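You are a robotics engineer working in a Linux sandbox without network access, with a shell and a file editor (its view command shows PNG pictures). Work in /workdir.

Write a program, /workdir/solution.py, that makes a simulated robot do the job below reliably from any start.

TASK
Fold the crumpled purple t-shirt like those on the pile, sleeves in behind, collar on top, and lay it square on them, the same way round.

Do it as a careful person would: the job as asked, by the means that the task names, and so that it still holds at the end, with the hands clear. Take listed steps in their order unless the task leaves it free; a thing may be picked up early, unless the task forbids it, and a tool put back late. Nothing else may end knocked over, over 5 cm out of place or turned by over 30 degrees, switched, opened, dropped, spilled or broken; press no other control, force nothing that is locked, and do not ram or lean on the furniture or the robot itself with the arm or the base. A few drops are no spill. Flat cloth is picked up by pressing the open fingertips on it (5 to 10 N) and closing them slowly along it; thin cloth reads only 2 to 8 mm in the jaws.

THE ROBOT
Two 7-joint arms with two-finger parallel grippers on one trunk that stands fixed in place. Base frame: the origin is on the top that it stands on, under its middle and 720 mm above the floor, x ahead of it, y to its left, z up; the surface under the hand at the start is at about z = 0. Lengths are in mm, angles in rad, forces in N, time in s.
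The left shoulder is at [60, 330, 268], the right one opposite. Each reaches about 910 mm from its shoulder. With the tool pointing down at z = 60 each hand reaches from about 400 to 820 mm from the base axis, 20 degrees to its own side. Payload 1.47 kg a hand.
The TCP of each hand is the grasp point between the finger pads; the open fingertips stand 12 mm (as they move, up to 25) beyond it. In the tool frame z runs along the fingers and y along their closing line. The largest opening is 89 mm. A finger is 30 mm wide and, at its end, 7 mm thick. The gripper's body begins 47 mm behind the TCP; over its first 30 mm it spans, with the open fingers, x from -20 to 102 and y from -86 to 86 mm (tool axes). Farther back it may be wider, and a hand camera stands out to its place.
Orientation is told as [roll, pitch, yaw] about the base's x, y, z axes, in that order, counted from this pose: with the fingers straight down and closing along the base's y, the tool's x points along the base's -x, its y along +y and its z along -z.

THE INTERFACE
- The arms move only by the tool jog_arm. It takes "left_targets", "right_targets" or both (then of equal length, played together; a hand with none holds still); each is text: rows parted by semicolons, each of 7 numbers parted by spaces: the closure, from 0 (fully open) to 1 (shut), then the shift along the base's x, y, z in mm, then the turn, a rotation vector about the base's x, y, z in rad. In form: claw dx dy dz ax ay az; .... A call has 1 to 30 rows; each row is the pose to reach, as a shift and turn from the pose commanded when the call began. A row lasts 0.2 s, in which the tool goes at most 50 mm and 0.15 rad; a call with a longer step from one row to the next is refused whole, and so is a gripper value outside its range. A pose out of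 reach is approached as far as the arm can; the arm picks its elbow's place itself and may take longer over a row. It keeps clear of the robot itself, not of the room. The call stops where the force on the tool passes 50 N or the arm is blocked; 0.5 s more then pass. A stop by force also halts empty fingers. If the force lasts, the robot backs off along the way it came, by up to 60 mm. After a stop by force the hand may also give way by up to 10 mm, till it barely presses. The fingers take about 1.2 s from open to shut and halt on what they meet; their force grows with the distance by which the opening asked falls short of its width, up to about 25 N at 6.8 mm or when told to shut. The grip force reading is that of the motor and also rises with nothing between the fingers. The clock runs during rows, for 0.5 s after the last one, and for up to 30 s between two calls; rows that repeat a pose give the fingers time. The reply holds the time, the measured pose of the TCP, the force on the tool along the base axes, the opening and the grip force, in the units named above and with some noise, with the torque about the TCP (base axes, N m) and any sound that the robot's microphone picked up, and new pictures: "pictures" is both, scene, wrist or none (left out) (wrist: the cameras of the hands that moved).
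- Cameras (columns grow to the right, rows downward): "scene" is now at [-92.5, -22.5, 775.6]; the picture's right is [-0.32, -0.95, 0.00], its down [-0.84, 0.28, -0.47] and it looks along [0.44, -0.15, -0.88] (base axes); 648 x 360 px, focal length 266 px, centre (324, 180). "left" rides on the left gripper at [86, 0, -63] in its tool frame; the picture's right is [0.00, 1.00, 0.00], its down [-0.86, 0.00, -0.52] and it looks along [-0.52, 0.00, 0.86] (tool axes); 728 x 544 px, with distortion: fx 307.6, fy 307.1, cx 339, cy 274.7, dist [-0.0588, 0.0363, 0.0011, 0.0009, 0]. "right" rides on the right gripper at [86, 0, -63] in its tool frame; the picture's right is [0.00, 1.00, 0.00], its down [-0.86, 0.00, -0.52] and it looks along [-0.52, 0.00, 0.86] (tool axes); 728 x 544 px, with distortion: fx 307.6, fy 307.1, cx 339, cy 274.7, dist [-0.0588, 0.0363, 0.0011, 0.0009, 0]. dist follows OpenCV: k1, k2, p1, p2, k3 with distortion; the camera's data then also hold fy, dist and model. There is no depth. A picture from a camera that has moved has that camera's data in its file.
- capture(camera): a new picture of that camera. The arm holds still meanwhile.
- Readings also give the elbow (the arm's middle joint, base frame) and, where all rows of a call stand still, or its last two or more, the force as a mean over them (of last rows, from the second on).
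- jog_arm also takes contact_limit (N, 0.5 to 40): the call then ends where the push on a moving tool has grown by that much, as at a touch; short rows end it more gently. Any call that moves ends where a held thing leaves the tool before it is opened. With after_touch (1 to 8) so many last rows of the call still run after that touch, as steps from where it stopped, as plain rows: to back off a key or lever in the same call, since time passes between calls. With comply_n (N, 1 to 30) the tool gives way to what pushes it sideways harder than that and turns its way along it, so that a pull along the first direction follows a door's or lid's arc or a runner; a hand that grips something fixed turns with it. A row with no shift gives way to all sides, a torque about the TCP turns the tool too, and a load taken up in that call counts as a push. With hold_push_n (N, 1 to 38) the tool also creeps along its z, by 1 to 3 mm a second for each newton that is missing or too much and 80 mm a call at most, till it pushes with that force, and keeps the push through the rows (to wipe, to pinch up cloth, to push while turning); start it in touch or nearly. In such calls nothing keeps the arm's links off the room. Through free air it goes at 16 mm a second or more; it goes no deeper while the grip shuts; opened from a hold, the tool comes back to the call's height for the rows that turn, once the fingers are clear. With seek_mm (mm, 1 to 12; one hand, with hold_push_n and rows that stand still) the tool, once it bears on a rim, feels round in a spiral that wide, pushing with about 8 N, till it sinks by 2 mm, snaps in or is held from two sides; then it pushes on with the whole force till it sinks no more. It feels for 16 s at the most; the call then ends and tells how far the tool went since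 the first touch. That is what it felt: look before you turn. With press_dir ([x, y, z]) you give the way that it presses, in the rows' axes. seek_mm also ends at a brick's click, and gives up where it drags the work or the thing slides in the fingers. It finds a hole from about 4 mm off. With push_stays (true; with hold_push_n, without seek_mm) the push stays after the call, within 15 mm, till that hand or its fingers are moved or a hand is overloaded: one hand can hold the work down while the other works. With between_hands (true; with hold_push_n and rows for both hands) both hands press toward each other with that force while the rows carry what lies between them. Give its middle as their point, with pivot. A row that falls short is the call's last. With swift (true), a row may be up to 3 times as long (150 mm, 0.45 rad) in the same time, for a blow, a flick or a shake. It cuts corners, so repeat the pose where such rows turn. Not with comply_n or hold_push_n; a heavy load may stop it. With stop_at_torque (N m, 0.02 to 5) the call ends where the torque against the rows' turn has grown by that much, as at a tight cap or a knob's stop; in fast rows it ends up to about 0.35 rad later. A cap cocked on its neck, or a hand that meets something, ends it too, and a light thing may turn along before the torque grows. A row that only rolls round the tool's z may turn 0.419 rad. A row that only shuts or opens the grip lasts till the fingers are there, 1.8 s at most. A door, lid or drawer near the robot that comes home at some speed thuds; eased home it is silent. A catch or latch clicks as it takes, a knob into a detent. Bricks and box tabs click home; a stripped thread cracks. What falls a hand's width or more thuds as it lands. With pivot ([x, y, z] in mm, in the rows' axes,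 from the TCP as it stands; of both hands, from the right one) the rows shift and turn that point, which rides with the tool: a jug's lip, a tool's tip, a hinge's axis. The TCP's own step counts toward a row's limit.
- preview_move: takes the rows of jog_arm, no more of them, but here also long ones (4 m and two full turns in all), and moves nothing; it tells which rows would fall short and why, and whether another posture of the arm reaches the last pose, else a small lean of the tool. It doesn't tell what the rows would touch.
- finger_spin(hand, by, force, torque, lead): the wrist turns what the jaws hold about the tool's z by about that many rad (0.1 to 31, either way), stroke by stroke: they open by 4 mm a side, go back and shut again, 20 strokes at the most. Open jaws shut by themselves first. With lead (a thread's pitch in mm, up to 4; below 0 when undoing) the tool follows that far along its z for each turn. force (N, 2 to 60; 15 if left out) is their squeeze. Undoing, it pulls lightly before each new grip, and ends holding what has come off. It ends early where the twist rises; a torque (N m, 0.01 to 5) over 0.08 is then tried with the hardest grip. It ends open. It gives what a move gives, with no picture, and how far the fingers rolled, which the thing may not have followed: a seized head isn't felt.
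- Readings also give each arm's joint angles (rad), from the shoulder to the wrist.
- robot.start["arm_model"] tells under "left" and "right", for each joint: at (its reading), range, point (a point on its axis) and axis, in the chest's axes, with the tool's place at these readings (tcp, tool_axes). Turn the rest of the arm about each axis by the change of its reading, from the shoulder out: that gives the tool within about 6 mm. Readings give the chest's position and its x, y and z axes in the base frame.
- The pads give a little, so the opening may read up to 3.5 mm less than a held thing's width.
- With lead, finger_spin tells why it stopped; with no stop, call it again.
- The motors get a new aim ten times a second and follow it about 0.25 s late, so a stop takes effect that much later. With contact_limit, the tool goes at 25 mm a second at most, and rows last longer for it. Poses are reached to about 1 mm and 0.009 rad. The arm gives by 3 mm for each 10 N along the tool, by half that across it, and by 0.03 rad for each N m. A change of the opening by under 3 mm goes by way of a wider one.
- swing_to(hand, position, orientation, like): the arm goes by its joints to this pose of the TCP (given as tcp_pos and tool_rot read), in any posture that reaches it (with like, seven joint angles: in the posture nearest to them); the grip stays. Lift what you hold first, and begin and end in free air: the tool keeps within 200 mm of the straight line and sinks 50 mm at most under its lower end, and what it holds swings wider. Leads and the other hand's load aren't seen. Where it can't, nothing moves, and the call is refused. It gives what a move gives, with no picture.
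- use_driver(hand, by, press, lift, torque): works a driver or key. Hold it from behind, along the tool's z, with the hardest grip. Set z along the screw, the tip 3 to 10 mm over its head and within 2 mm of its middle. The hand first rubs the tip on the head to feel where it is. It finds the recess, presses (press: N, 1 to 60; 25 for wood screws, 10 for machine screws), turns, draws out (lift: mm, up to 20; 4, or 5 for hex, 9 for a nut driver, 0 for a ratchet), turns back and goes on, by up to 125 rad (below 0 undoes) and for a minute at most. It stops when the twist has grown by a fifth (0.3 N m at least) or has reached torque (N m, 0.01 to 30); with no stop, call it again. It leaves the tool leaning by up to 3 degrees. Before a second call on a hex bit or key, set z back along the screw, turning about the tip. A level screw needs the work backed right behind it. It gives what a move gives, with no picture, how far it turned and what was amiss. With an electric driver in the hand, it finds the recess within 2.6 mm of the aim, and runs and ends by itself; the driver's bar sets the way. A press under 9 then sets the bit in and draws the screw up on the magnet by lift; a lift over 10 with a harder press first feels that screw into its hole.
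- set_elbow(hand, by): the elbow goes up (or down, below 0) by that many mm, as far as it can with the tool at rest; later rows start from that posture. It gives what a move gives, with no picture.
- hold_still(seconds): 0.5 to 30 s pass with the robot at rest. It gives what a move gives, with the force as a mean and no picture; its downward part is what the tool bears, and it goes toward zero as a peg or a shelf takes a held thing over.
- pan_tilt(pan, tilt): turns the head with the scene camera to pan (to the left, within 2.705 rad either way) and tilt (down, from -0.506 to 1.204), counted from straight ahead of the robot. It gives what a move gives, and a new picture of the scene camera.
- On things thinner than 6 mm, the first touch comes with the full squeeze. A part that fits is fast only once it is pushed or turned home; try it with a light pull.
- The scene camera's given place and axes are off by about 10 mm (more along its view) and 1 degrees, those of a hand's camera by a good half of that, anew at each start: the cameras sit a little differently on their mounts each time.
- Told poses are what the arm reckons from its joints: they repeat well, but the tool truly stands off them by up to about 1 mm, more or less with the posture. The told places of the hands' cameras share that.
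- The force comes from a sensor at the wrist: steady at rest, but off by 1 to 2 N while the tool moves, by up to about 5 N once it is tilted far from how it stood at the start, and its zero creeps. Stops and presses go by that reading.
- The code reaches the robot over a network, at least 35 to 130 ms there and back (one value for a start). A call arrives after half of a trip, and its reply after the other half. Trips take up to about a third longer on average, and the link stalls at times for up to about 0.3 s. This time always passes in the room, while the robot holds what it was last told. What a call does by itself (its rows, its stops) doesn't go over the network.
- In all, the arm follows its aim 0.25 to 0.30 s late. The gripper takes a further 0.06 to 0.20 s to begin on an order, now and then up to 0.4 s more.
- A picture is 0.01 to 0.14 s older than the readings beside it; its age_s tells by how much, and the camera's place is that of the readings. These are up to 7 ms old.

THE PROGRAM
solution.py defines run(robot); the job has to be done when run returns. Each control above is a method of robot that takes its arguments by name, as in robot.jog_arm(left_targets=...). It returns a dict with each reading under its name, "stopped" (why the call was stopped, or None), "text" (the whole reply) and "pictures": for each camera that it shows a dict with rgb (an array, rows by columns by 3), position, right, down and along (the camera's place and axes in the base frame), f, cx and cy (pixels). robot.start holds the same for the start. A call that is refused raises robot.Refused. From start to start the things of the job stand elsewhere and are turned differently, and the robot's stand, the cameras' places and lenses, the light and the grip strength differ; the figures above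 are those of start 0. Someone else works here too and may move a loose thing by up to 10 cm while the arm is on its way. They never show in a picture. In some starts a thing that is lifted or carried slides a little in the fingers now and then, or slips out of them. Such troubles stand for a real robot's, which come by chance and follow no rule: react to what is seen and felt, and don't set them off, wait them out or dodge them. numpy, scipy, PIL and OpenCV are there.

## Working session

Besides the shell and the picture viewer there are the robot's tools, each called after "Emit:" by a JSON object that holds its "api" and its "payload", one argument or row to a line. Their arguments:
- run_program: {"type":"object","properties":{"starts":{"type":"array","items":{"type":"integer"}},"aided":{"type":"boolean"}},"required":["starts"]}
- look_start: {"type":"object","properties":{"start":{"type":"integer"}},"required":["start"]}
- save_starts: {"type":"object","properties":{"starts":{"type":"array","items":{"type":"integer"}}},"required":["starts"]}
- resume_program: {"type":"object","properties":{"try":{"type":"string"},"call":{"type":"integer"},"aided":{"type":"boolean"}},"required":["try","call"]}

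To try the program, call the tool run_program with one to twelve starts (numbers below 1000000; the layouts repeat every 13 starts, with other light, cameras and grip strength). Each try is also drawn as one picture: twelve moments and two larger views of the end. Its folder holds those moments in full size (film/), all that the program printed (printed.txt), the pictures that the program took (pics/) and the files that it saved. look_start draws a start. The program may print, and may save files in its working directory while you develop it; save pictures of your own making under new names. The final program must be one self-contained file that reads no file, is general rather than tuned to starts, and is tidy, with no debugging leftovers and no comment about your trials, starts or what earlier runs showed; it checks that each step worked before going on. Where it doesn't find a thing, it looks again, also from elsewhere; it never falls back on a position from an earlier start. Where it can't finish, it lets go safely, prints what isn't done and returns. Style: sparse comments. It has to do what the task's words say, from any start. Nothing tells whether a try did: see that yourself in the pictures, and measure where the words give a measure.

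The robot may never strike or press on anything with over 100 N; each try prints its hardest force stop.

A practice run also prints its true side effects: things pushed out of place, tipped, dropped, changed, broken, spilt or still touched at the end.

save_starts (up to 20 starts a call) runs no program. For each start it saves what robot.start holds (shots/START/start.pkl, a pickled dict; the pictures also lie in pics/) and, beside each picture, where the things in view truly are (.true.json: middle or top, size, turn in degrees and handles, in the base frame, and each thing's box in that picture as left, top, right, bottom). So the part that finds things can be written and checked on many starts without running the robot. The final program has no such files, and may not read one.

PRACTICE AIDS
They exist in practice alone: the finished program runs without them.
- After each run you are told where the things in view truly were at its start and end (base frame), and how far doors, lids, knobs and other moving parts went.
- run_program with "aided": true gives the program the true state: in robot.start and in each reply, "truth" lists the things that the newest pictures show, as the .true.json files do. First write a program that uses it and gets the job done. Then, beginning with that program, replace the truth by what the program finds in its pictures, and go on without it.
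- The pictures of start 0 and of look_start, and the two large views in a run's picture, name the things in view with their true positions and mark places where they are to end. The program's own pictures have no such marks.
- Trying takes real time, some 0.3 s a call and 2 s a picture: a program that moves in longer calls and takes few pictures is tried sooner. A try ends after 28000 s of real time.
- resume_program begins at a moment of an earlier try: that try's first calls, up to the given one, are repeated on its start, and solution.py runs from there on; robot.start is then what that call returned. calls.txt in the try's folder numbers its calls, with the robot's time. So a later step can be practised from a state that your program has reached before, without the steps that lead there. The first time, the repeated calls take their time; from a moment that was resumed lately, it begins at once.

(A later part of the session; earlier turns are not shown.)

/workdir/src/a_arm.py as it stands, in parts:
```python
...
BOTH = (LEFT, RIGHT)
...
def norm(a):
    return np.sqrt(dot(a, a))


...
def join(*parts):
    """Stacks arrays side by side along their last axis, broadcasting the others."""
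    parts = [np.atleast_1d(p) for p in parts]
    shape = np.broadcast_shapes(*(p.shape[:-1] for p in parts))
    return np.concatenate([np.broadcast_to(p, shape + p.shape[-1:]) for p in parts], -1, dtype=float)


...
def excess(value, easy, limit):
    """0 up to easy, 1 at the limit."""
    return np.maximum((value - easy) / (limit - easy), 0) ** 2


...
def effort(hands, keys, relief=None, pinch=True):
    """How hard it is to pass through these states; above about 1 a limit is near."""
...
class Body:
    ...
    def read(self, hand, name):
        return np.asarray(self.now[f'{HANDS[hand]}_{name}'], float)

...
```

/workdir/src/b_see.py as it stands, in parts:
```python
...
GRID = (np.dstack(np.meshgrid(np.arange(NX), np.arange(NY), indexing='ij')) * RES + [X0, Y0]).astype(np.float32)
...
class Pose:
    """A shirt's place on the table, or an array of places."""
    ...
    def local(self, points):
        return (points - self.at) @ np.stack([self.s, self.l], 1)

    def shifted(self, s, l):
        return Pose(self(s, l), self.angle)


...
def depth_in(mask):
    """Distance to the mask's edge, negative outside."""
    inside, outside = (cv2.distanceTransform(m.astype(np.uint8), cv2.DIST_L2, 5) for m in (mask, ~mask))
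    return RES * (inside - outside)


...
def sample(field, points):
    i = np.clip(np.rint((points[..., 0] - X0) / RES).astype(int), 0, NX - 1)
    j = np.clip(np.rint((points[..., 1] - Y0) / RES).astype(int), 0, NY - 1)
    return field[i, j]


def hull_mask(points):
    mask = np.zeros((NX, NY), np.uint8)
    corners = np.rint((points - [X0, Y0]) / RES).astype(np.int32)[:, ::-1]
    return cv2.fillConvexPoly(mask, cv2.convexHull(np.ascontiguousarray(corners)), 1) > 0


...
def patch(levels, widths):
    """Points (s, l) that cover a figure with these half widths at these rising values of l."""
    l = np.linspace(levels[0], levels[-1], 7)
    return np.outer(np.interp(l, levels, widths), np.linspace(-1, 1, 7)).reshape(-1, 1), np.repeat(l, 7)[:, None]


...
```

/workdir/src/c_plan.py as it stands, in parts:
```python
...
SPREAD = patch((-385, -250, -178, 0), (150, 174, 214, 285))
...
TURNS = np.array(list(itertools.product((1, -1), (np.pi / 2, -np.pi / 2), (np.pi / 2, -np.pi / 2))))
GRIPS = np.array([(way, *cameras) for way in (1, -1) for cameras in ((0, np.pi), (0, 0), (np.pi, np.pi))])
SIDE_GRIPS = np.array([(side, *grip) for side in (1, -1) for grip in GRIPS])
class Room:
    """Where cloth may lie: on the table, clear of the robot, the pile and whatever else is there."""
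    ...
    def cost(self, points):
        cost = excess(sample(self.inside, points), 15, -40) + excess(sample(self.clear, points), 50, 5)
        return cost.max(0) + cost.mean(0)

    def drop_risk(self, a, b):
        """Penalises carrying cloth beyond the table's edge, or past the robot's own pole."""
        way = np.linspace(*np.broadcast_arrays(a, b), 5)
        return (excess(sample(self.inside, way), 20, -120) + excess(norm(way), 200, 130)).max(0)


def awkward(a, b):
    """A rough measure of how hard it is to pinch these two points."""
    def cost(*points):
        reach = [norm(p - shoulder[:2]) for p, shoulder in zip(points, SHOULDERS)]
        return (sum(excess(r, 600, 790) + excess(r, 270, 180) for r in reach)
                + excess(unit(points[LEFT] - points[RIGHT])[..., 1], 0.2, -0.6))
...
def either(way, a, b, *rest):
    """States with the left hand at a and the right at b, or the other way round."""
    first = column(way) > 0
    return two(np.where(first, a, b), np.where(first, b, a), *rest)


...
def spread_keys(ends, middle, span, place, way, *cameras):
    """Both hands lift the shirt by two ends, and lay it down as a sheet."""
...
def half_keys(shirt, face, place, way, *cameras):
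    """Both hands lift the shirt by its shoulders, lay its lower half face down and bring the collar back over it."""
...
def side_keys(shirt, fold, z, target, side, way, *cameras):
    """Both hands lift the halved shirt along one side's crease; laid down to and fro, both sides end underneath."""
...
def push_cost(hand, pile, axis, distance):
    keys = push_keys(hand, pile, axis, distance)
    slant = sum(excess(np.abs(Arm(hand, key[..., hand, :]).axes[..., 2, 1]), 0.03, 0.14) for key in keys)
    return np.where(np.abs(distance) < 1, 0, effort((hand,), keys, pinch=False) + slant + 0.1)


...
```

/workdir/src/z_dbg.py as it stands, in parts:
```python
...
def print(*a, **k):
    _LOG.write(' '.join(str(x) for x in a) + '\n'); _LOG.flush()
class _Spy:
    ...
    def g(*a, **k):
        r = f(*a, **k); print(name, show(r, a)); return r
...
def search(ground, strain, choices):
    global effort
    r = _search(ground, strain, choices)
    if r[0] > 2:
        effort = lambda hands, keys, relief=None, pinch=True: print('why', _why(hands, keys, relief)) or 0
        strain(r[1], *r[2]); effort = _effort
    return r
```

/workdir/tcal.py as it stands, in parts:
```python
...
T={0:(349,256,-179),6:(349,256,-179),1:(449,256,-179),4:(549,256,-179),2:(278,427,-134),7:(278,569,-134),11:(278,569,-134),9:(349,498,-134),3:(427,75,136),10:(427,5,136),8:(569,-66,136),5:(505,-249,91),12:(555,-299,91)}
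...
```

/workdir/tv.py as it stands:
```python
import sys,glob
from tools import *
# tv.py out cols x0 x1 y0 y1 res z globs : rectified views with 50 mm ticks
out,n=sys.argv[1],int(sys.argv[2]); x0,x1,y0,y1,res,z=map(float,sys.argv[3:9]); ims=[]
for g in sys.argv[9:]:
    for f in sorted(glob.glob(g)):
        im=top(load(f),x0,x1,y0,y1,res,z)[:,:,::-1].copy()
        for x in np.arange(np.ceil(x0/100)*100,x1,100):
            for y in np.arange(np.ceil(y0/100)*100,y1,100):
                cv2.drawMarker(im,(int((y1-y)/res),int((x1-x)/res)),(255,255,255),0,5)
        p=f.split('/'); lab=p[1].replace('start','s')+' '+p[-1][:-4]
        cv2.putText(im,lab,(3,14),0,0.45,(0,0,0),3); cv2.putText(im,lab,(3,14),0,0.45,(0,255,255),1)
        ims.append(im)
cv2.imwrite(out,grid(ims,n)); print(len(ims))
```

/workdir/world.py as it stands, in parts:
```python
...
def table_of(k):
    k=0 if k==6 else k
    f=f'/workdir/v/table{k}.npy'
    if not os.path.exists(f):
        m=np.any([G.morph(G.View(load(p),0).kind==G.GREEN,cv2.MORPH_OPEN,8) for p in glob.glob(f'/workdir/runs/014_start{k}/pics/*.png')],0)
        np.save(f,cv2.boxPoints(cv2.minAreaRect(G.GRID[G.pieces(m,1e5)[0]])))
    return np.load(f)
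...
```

View /workdir/v/c.png

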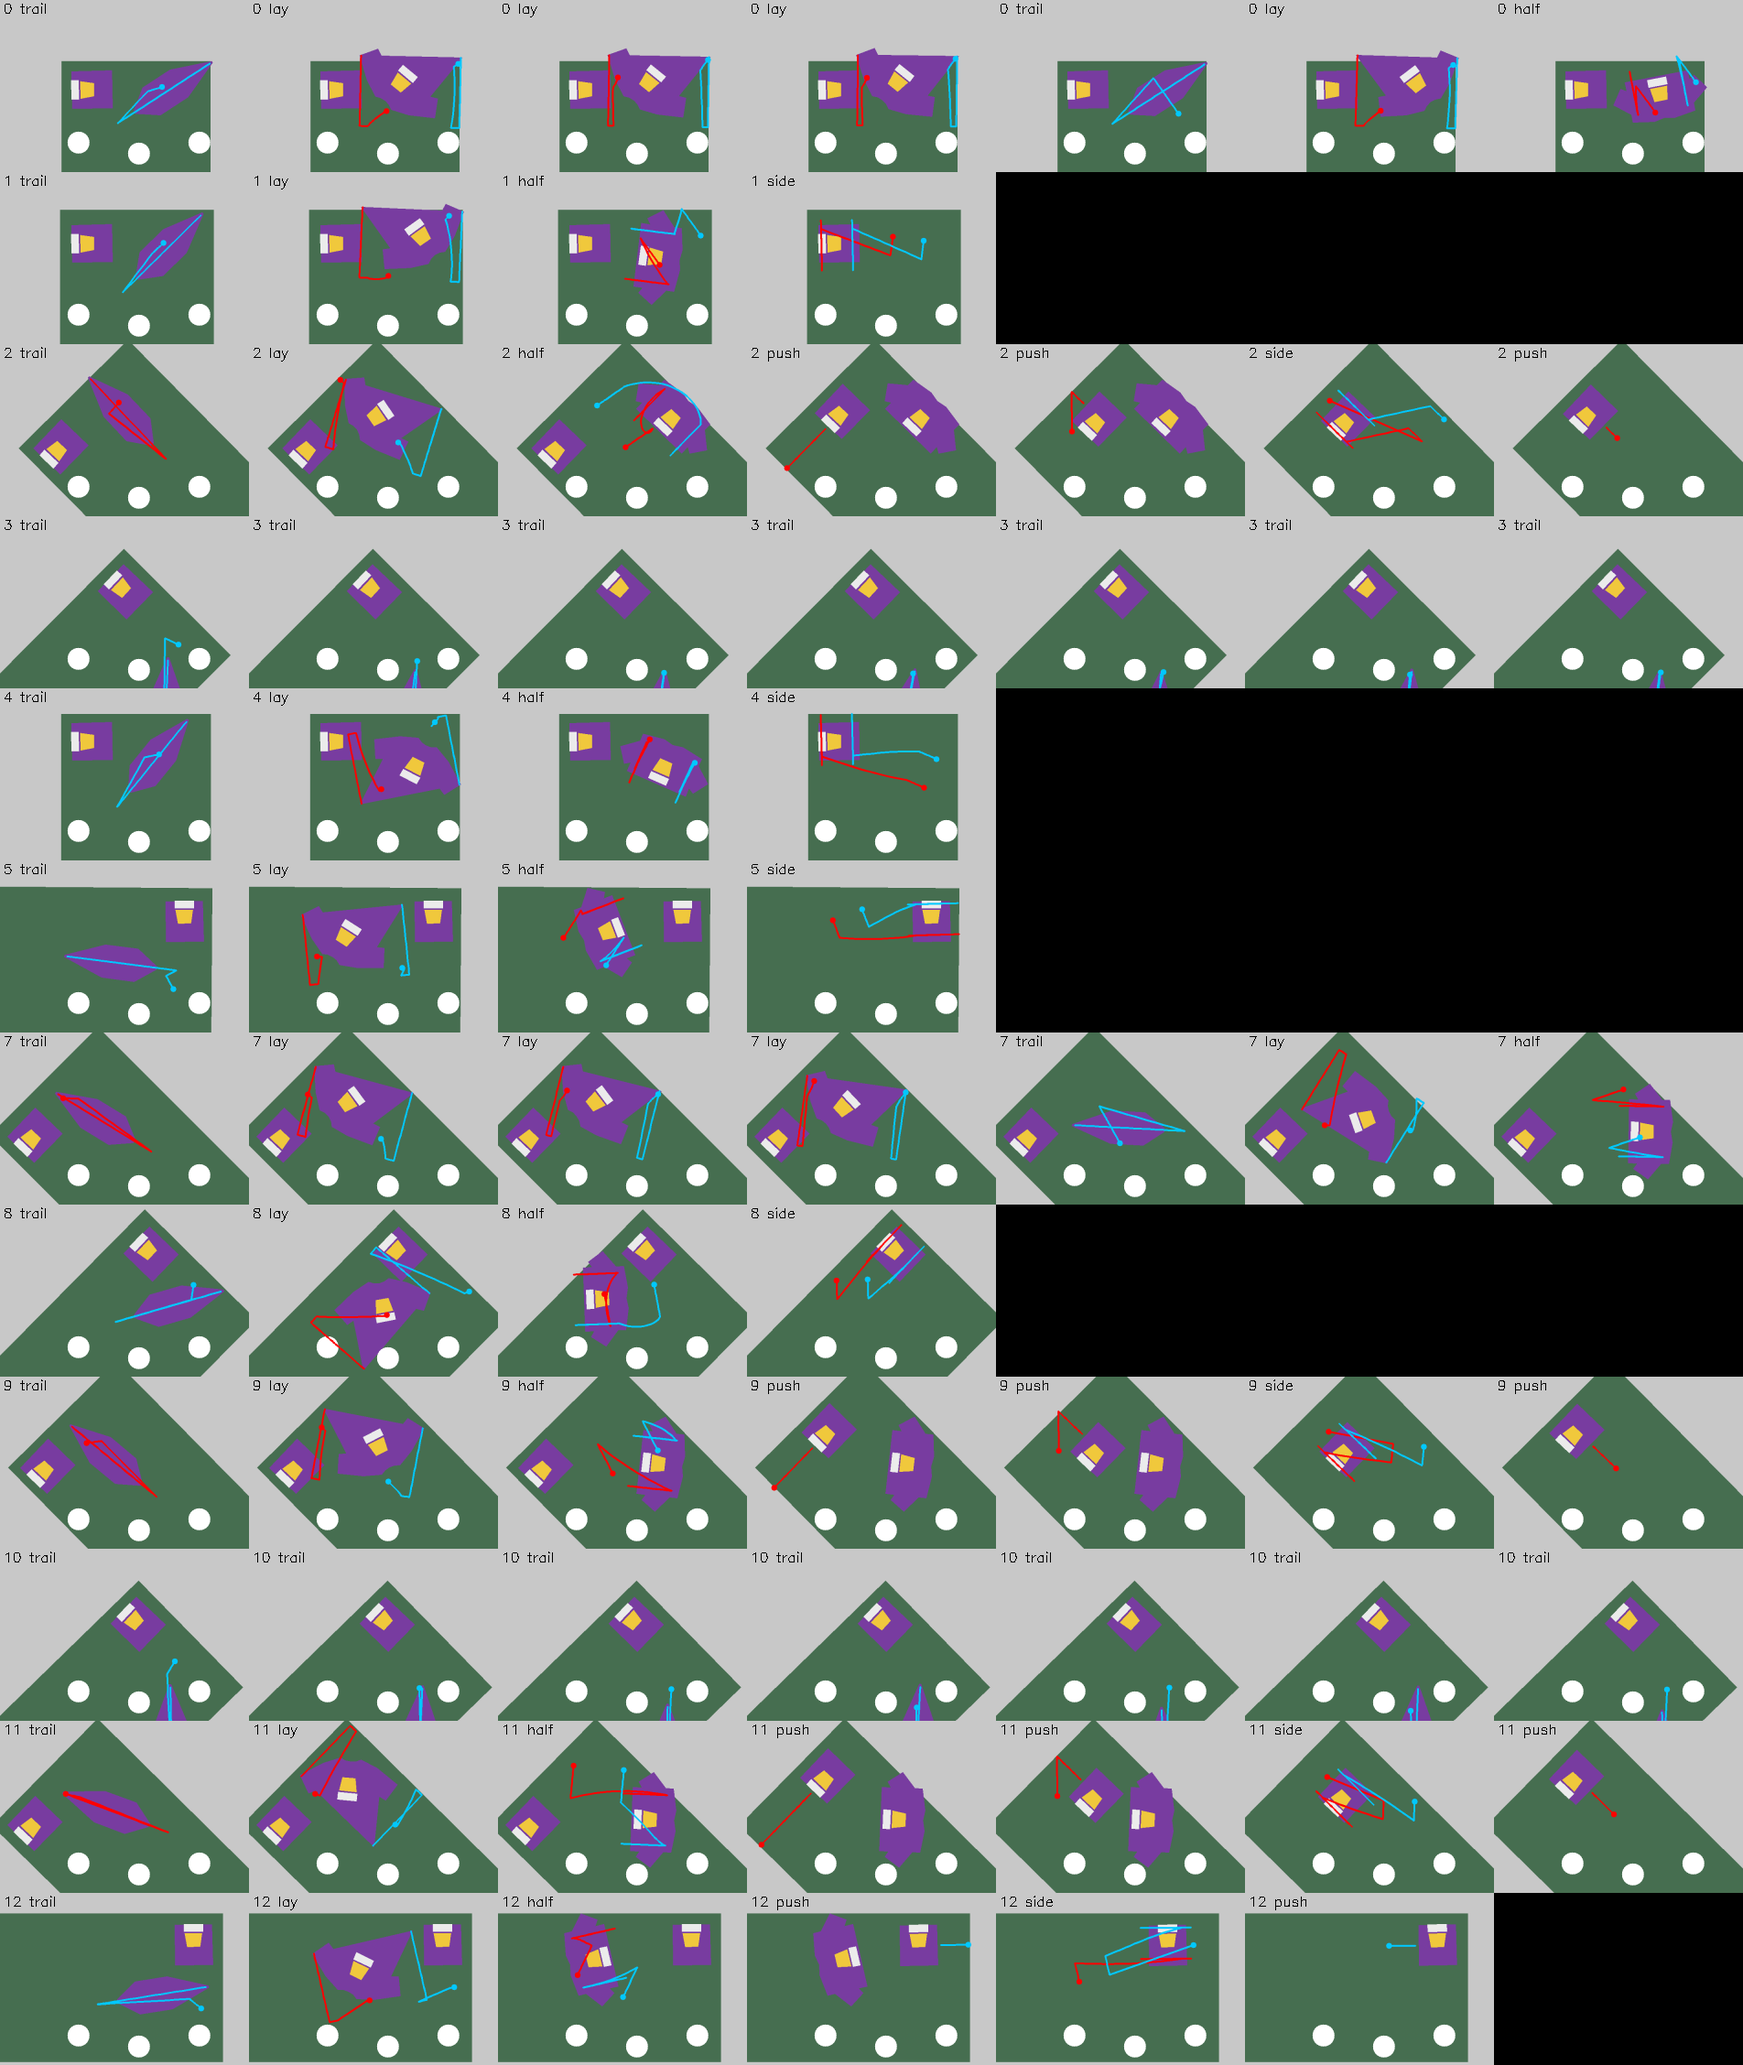

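```bash
cd /workdir && cat > troom.py <<'EOF'
import sys,numpy as np
from world import table_of,G
exec(''.join(open(f'src/{n}.py').read() for n in ('a_arm','b_see','c_plan')))
np.set_printoptions(precision=2,suppress=True,linewidth=200)
for k in map(int,sys.argv[1:]):
    table=hull_mask(table_of(k)); t=G.T[k]; home=Pose(t[:2],np.radians(t[2]+90))
    things=np.any([norm(GRID-at)<r for at,r in (((60,330),64),((60,-330),64),((0,0),52))],0)
    print('layout',k,home.local(table_of(k)).round().tolist(),home.local(np.array([[60,330],[0,0],[60,-330]])).round().tolist())
    clear=-depth_in(things); inside=depth_in(table)
    for axis in (0,1):
        for d in range(-420,421,60):
            if d==0 and axis: continue
            pile=home.shifted(*np.eye(2)[axis]*d); pts=np.concatenate([home.shifted(*np.eye(2)[axis]*d*f)(*patch((-119,119),(106,106))) for f in(.5,1)])
            if sample(clear,pts).min()<5 or sample(inside,pts).min()<-5: continue
            room=Room(table,things,pile)
            def ground(p): return room.cost(p(*SPREAD))+awkward(p(270,0),p(-270,0))+room.drop_risk(p(0,-385),p(0,-385))+excess(p(0,-200)[...,0],150,50)
            def sh(p,m):
                a,b=p(221*m,-132),p(5*m,-304)
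                return np.min([effort(BOTH,[either(g[0],a,b,0,g[1:])],room.relief) for g in GRIPS],0)
            def strain(p,way,*c):
                return effort(BOTH,spread_keys([p(200,0),p(-200,0)],p(0,0),545,p,way,*c)[3:],room.relief,False)+np.minimum(sh(p,1),3)/2+np.minimum(sh(p,-1),3)/2
            c,p,ch=search(ground,strain,TURNS[:4]); P=Pose(p.at[None],np.array([p.angle]))
            tg=pile.shifted(0,119); side=effort(BOTH,side_keys(tg,-240,0,tg,*SIDE_GRIPS.T)[3:],pinch=False).min()
            print('  ',axis,d,f'{c:.2f} ground',ground(P),'sh',sh(P,1),sh(P,-1),p.at.round(),round(np.degrees(p.angle)),'push',[round(float(min(push_cost(h,a,axis,e) for h in BOTH)),2) for a,e in((home,d),(pile,-d))],'side',round(side,2),flush=True)
EOF
python troom.py 3 0 > /tmp/o1 2>&1 & python troom.py 10 8 > /tmp/o2 2>&1; wait; cat /tmp/o1 /tmp/o2
```

```text
layout 3 [[1035.0, 637.0], [-150.0, 655.0], [-163.0, -167.0], [1022.0, -185.0]] [[441.0, 72.0], [255.0, 351.0], [-17.0, 546.0]]
   0 0 3.63 ground [2.87] sh [0.57] [0.8] [   8. -160.] -103 push [0.0, 0.0] side 0.3
   0 60 4.87 ground [3.18] sh [1.3] [1.15] [  65. -147.] -79 push [0.1, 0.1] side 0.17
   0 120 4.78 ground [3.76] sh [0.59] [0.69] [ 84. 124.] 71 push [0.1, 0.62] side 0.28
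   0 180 4.16 ground [3.51] sh [0.06] [0.31] [103.  13.] 115 push [0.1, 3.32] side 3.03
   0 240 3.15 ground [2.56] sh [0.2] [0.36] [114.  25.] 117 push [0.1, 6.99] side 5.67
   1 60 5.59 ground [3.37] sh [1.29] [1.76] [310.  77.] -11 push [0.11, 0.13] side 0.46
   1 120 4.71 ground [3.95] sh [0.04] [1.13] [403. 381.] 41 push [0.13, 0.13] side 0.51
   1 180 3.86 ground [3.44] sh [0.09] [0.49] [426. 352.] 37 push [0.13, 0.5] side 0.72
   1 240 3.32 ground [2.88] sh [0.09] [0.41] [425. 365.] 40 push [0.14, 2.7] side 1.58
   1 300 2.76 ground [2.08] sh [0.] [0.15] [493. 304.] 44 push [0.12, 3.13] side 1.9
   1 360 1.75 ground [0.94] sh [0.02] [0.43] [480. 271.] 42 push [0.11, 12.69] side 0.83
layout 0 [[560.0, 636.0], [-144.0, 649.0], [-158.0, -163.0], [546.0, -176.0]] [[288.0, -79.0], [353.0, 250.0], [299.0, 581.0]]
   0 0 1.21 ground [0.77] sh [0.28] [0.52] [ 508. -133.] 2 push [0.0, 0.0] side 0.03
   0 60 0.97 ground [0.48] sh [0.28] [0.56] [ 513. -117.] 1 push [0.36, 4.26] side 0.9
   1 60 2.72 ground [2.38] sh [0.21] [0.29] [ 520. -164.] 4 push [0.6, 0.21] side 0.03
   1 120 4.76 ground [3.44] sh [0.17] [2.44] [ 558. -172.] -1 push [0.59, 0.22] side 0.03
   1 180 5.66 ground [5.3] sh [0.04] [0.42] [97. 77.] 56 push [0.57, 0.3] side 0.01
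   1 240 6.16 ground [5.54] sh [0.06] [0.47] [99. 73.] 55 push [0.56, 0.36] side 0.0
   1 300 5.33 ground [3.82] sh [1.01] [1.26] [291.  67.] -16 push [0.55, 0.36] side 0.0
   1 360 4.52 ground [3.25] sh [2.26] [0.24] [541. 215.] 6 push [0.56, 0.34] side 0.01
   1 420 2.79 ground [2.59] sh [0.04] [0.23] [519. 204.] -1 push [0.55, 0.53] side 0.02
layout 10 [[1083.0, 616.0], [-149.0, 652.0], [-173.0, -163.0], [1059.0, -199.0]] [[490.0, 21.0], [304.0, 300.0], [31.0, 496.0]]
   0 -60 2.81 ground [2.28] sh [0.18] [0.56] [ 33. -44.] -129 push [0.1, 0.1] side 0.27
   0 0 3.47 ground [2.95] sh [0.08] [0.64] [ 43. -71.] -125 push [0.0, 0.0] side 0.4
   0 60 5.96 ground [5.38] sh [0.05] [0.42] [101.  79.] 56 push [0.1, 0.1] side 0.41
   0 120 5.47 ground [3.68] sh [0.47] [1.49] [123. -61.] 109 push [0.1, 0.11] side 0.28
   0 180 4.52 ground [3.23] sh [0.47] [1.25] [ 97. -61.] 114 push [0.1, 2.29] side 1.51
   0 240 3.57 ground [2.48] sh [0.08] [0.31] [131.  19.] 113 push [0.1, 3.01] side 2.37
   0 300 2.21 ground [1.48] sh [0.02] [0.04] [239.  78.] 135 push [0.1, 9.12] side 2.56
   1 60 4.63 ground [3.62] sh [0.04] [0.97] [410. 363.] 44 push [0.1, 0.1] side 0.48
   1 120 4.45 ground [3.26] sh [0.05] [1.12] [407. 352.] 44 push [0.1, 0.14] side 0.4
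   1 180 4.43 ground [3.15] sh [0.04] [1.18] [407. 351.] 44 push [0.1, 2.5] side 0.02
   1 240 3.90 ground [2.23] sh [1.08] [0.33] [152.  -4.] -115 push [0.1, 3.58] side 0.2
   1 300 2.57 ground [2.08] sh [0.04] [0.01] [249. -65.] -135 push [0.1, 11.27] side 0.81
layout 8 [[1233.0, 647.0], [-140.0, 665.0], [-151.0, -193.0], [1222.0, -211.0]] [[641.0, 69.0], [455.0, 348.0], [183.0, 543.0]]
   0 0 2.03 ground [1.41] sh [0.] [0.33] [440. 331.] 38 push [0.0, 0.0] side 0.49
   0 60 2.76 ground [2.27] sh [0.37] [0.26] [46. 34.] 127 push [0.1, 0.1] side 0.29
   0 120 2.92 ground [2.52] sh [0.07] [0.44] [ 45. -64.] -124 push [0.1, 0.1] side 0.23
   0 180 2.22 ground [1.55] sh [0.27] [0.] [ 479. -373.] -39 push [0.1, 0.1] side 0.35
   0 240 1.40 ground [1.2] sh [0.1] [0.] [ 472. -325.] -34 push [0.1, 0.1] side 0.22
   0 300 1.15 ground [0.89] sh [0.18] [0.] [ 480. -323.] -34 push [0.1, 0.22] side 0.16
   0 360 0.99 ground [0.69] sh [0.18] [0.] [ 479. -277.] -28 push [0.1, 2.42] side 1.59
   0 420 0.49 ground [0.31] sh [0.02] [0.04] [ 277. -210.] -154 push [0.1, 5.22] side 5.07
   1 -60 1.74 ground [1.] sh [0.32] [0.68] [489. -87.] 6 push [0.1, 1.38] side 0.54
   1 60 2.02 ground [1.57] sh [0.] [0.26] [441. 342.] 38 push [0.28, 0.1] side 0.68
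   1 120 1.80 ground [1.29] sh [0.] [0.08] [496. 274.] 37 push [0.28, 0.16] side 0.57
   1 180 1.14 ground [0.67] sh [0.03] [0.12] [497. 254.] 39 push [0.28, 0.66] side 0.45
   1 240 0.84 ground [0.47] sh [0.07] [0.15] [492. 216.] 34 push [0.28, 0.66] side 0.11
   1 300 0.41 ground [0.18] sh [0.11] [0.] [243. 161.] 155 push [0.28, 0.77] side 0.34
   1 360 0.31 ground [0.09] sh [0.13] [0.] [235. 153.] 154 push [0.28, 1.57] side 0.67
   1 420 0.22 ground [0.01] sh [0.] [0.] [ 298. -130.] -139 push [0.35, 1.32] side 1.01
```

```bash
cd /workdir && cat > troom2.py <<'EOF'
import sys,numpy as np
from world import table_of,G
exec(''.join(open(f'src/{n}.py').read() for n in ('a_arm','b_see','c_plan')))
np.set_printoptions(precision=2,suppress=True,linewidth=200)
BODY=patch((-245,0),(174,174)); SL=patch((-200,-120,-50),(215,262,174))
for k in map(int,sys.argv[1:]):
    table=hull_mask(table_of(k)); t=G.T[k]; home=Pose(t[:2],np.radians(t[2]+90))
    things=np.any([norm(GRID-at)<r for at,r in (((60,330),64),((60,-330),64),((0,0),52))],0)
    print('layout',k)
    for d in ((0,0),(-40,-40),(60,0),(120,0),(150,0),(180,0),(210,0),(0,60),(0,120),(0,180),(120,-40),(-40,120),(-40,180)):
            pile=home.shifted(*d); room=Room(table,things,pile)
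            def ground(p):
                a,b=p(*BODY),p(*SL)
                c=excess(sample(room.inside,a),0,-40)+excess(sample(room.clear,a),30,0)+excess(sample(room.inside,b),-40,-120)+excess(sample(room.clear,b),20,-20)
                return c.max(0)+c.mean(0)+awkward(p(138,-170),p(-138,-170))/2+excess(p(0,-120)[...,0],150,50)
            def strain(p,*c):
                return effort(BOTH,half_keys(p,1,p,*c)[3:],room.relief,False)+np.min([effort(BOTH,side_keys(p,-240,0,p,*g)[:1],room.relief) for g in SIDE_GRIPS],0)
            c,p,ch=search(ground,strain,GRIPS); P=Pose(p.at[None],np.array([p.angle]))
            print('  ',d,f'{c:.2f} ground',ground(P),p(0,-120).round(),round(np.degrees(p.angle)),ch,flush=True)
EOF
python troom2.py 3 > /tmp/o1 2>&1 & python troom2.py 10 > /tmp/o2 2>&1; wait; cat /tmp/o1 /tmp/o2; python tv.py v/a.png 2 -300 750 -650 750 1.6 0 'runs/014_start3/pics/007_scene.png' 'runs/014_start10/pics/00[78]_scene.png' 'runs/014_start3/pics/013_right.png'
```

```text
layout 3
   (0, 0) 2.58 ground [1.63] [ 227. -129.] 64 [1. 0. 0.]
   (-40, -40) 1.50 ground [0.54] [243. 215.] -57 [1.   3.14 3.14]
   (60, 0) 2.63 ground [1.73] [ 224. -137.] 63 [1. 0. 0.]
   (120, 0) 2.56 ground [1.62] [ 227. -129.] 65 [1. 0. 0.]
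   (150, 0) 1.79 ground [1.42] [378. -91.] -45 [-1.  0.  0.]
   (180, 0) 0.72 ground [0.47] [375. -68.] -44 [-1.  0.  0.]
   (210, 0) 0.26 ground [0.05] [387. -32.] -44 [-1.  0.  0.]
   (0, 60) 2.13 ground [0.93] [242. 227.] -57 [1.   0.   3.14]
   (0, 120) 1.81 ground [0.48] [241. 219.] -54 [1.   3.14 3.14]
   (0, 180) 1.30 ground [0.61] [234. 200.] -63 [1.   3.14 3.14]
   (120, -40) 2.22 ground [1.89] [ 283. -156.] -39 [-1.  0.  0.]
   (-40, 120) 0.58 ground [0.16] [236. 189.] -64 [1.   3.14 3.14]
   (-40, 180) 0.42 ground [0.03] [236. 181.] -63 [1.   3.14 3.14]
layout 10
   (0, 0) 0.94 ground [0.36] [235. 189.] -60 [1.   3.14 3.14]
   (-40, -40) 0.52 ground [0.13] [230. 172.] -64 [1.   3.14 3.14]
   (60, 0) 0.89 ground [0.44] [ 230. -170.] 63 [1. 0. 0.]
   (120, 0) 0.77 ground [0.25] [ 219. -171.] 65 [1. 0. 0.]
   (150, 0) 0.73 ground [0.22] [ 229. -160.] 66 [1. 0. 0.]
   (180, 0) 0.76 ground [0.34] [ 231. -167.] 63 [1. 0. 0.]
   (210, 0) 0.45 ground [0.12] [ 379. -111.] -43 [-1.  0.  0.]
   (0, 60) 0.75 ground [0.28] [235. 183.] -61 [1.   3.14 3.14]
   (0, 120) 0.53 ground [0.13] [228. 171.] -65 [1.   3.14 3.14]
   (0, 180) 0.53 ground [0.08] [225. 173.] -66 [1.   3.14 3.14]
   (120, -40) 0.75 ground [0.29] [ 228. -165.] 66 [1. 0. 0.]
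   (-40, 120) 0.50 ground [0.11] [228. 171.] -66 [1.   3.14 3.14]
   (-40, 180) 0.51 ground [0.13] [230. 170.] -66 [1.   3.14 3.14]
4
```

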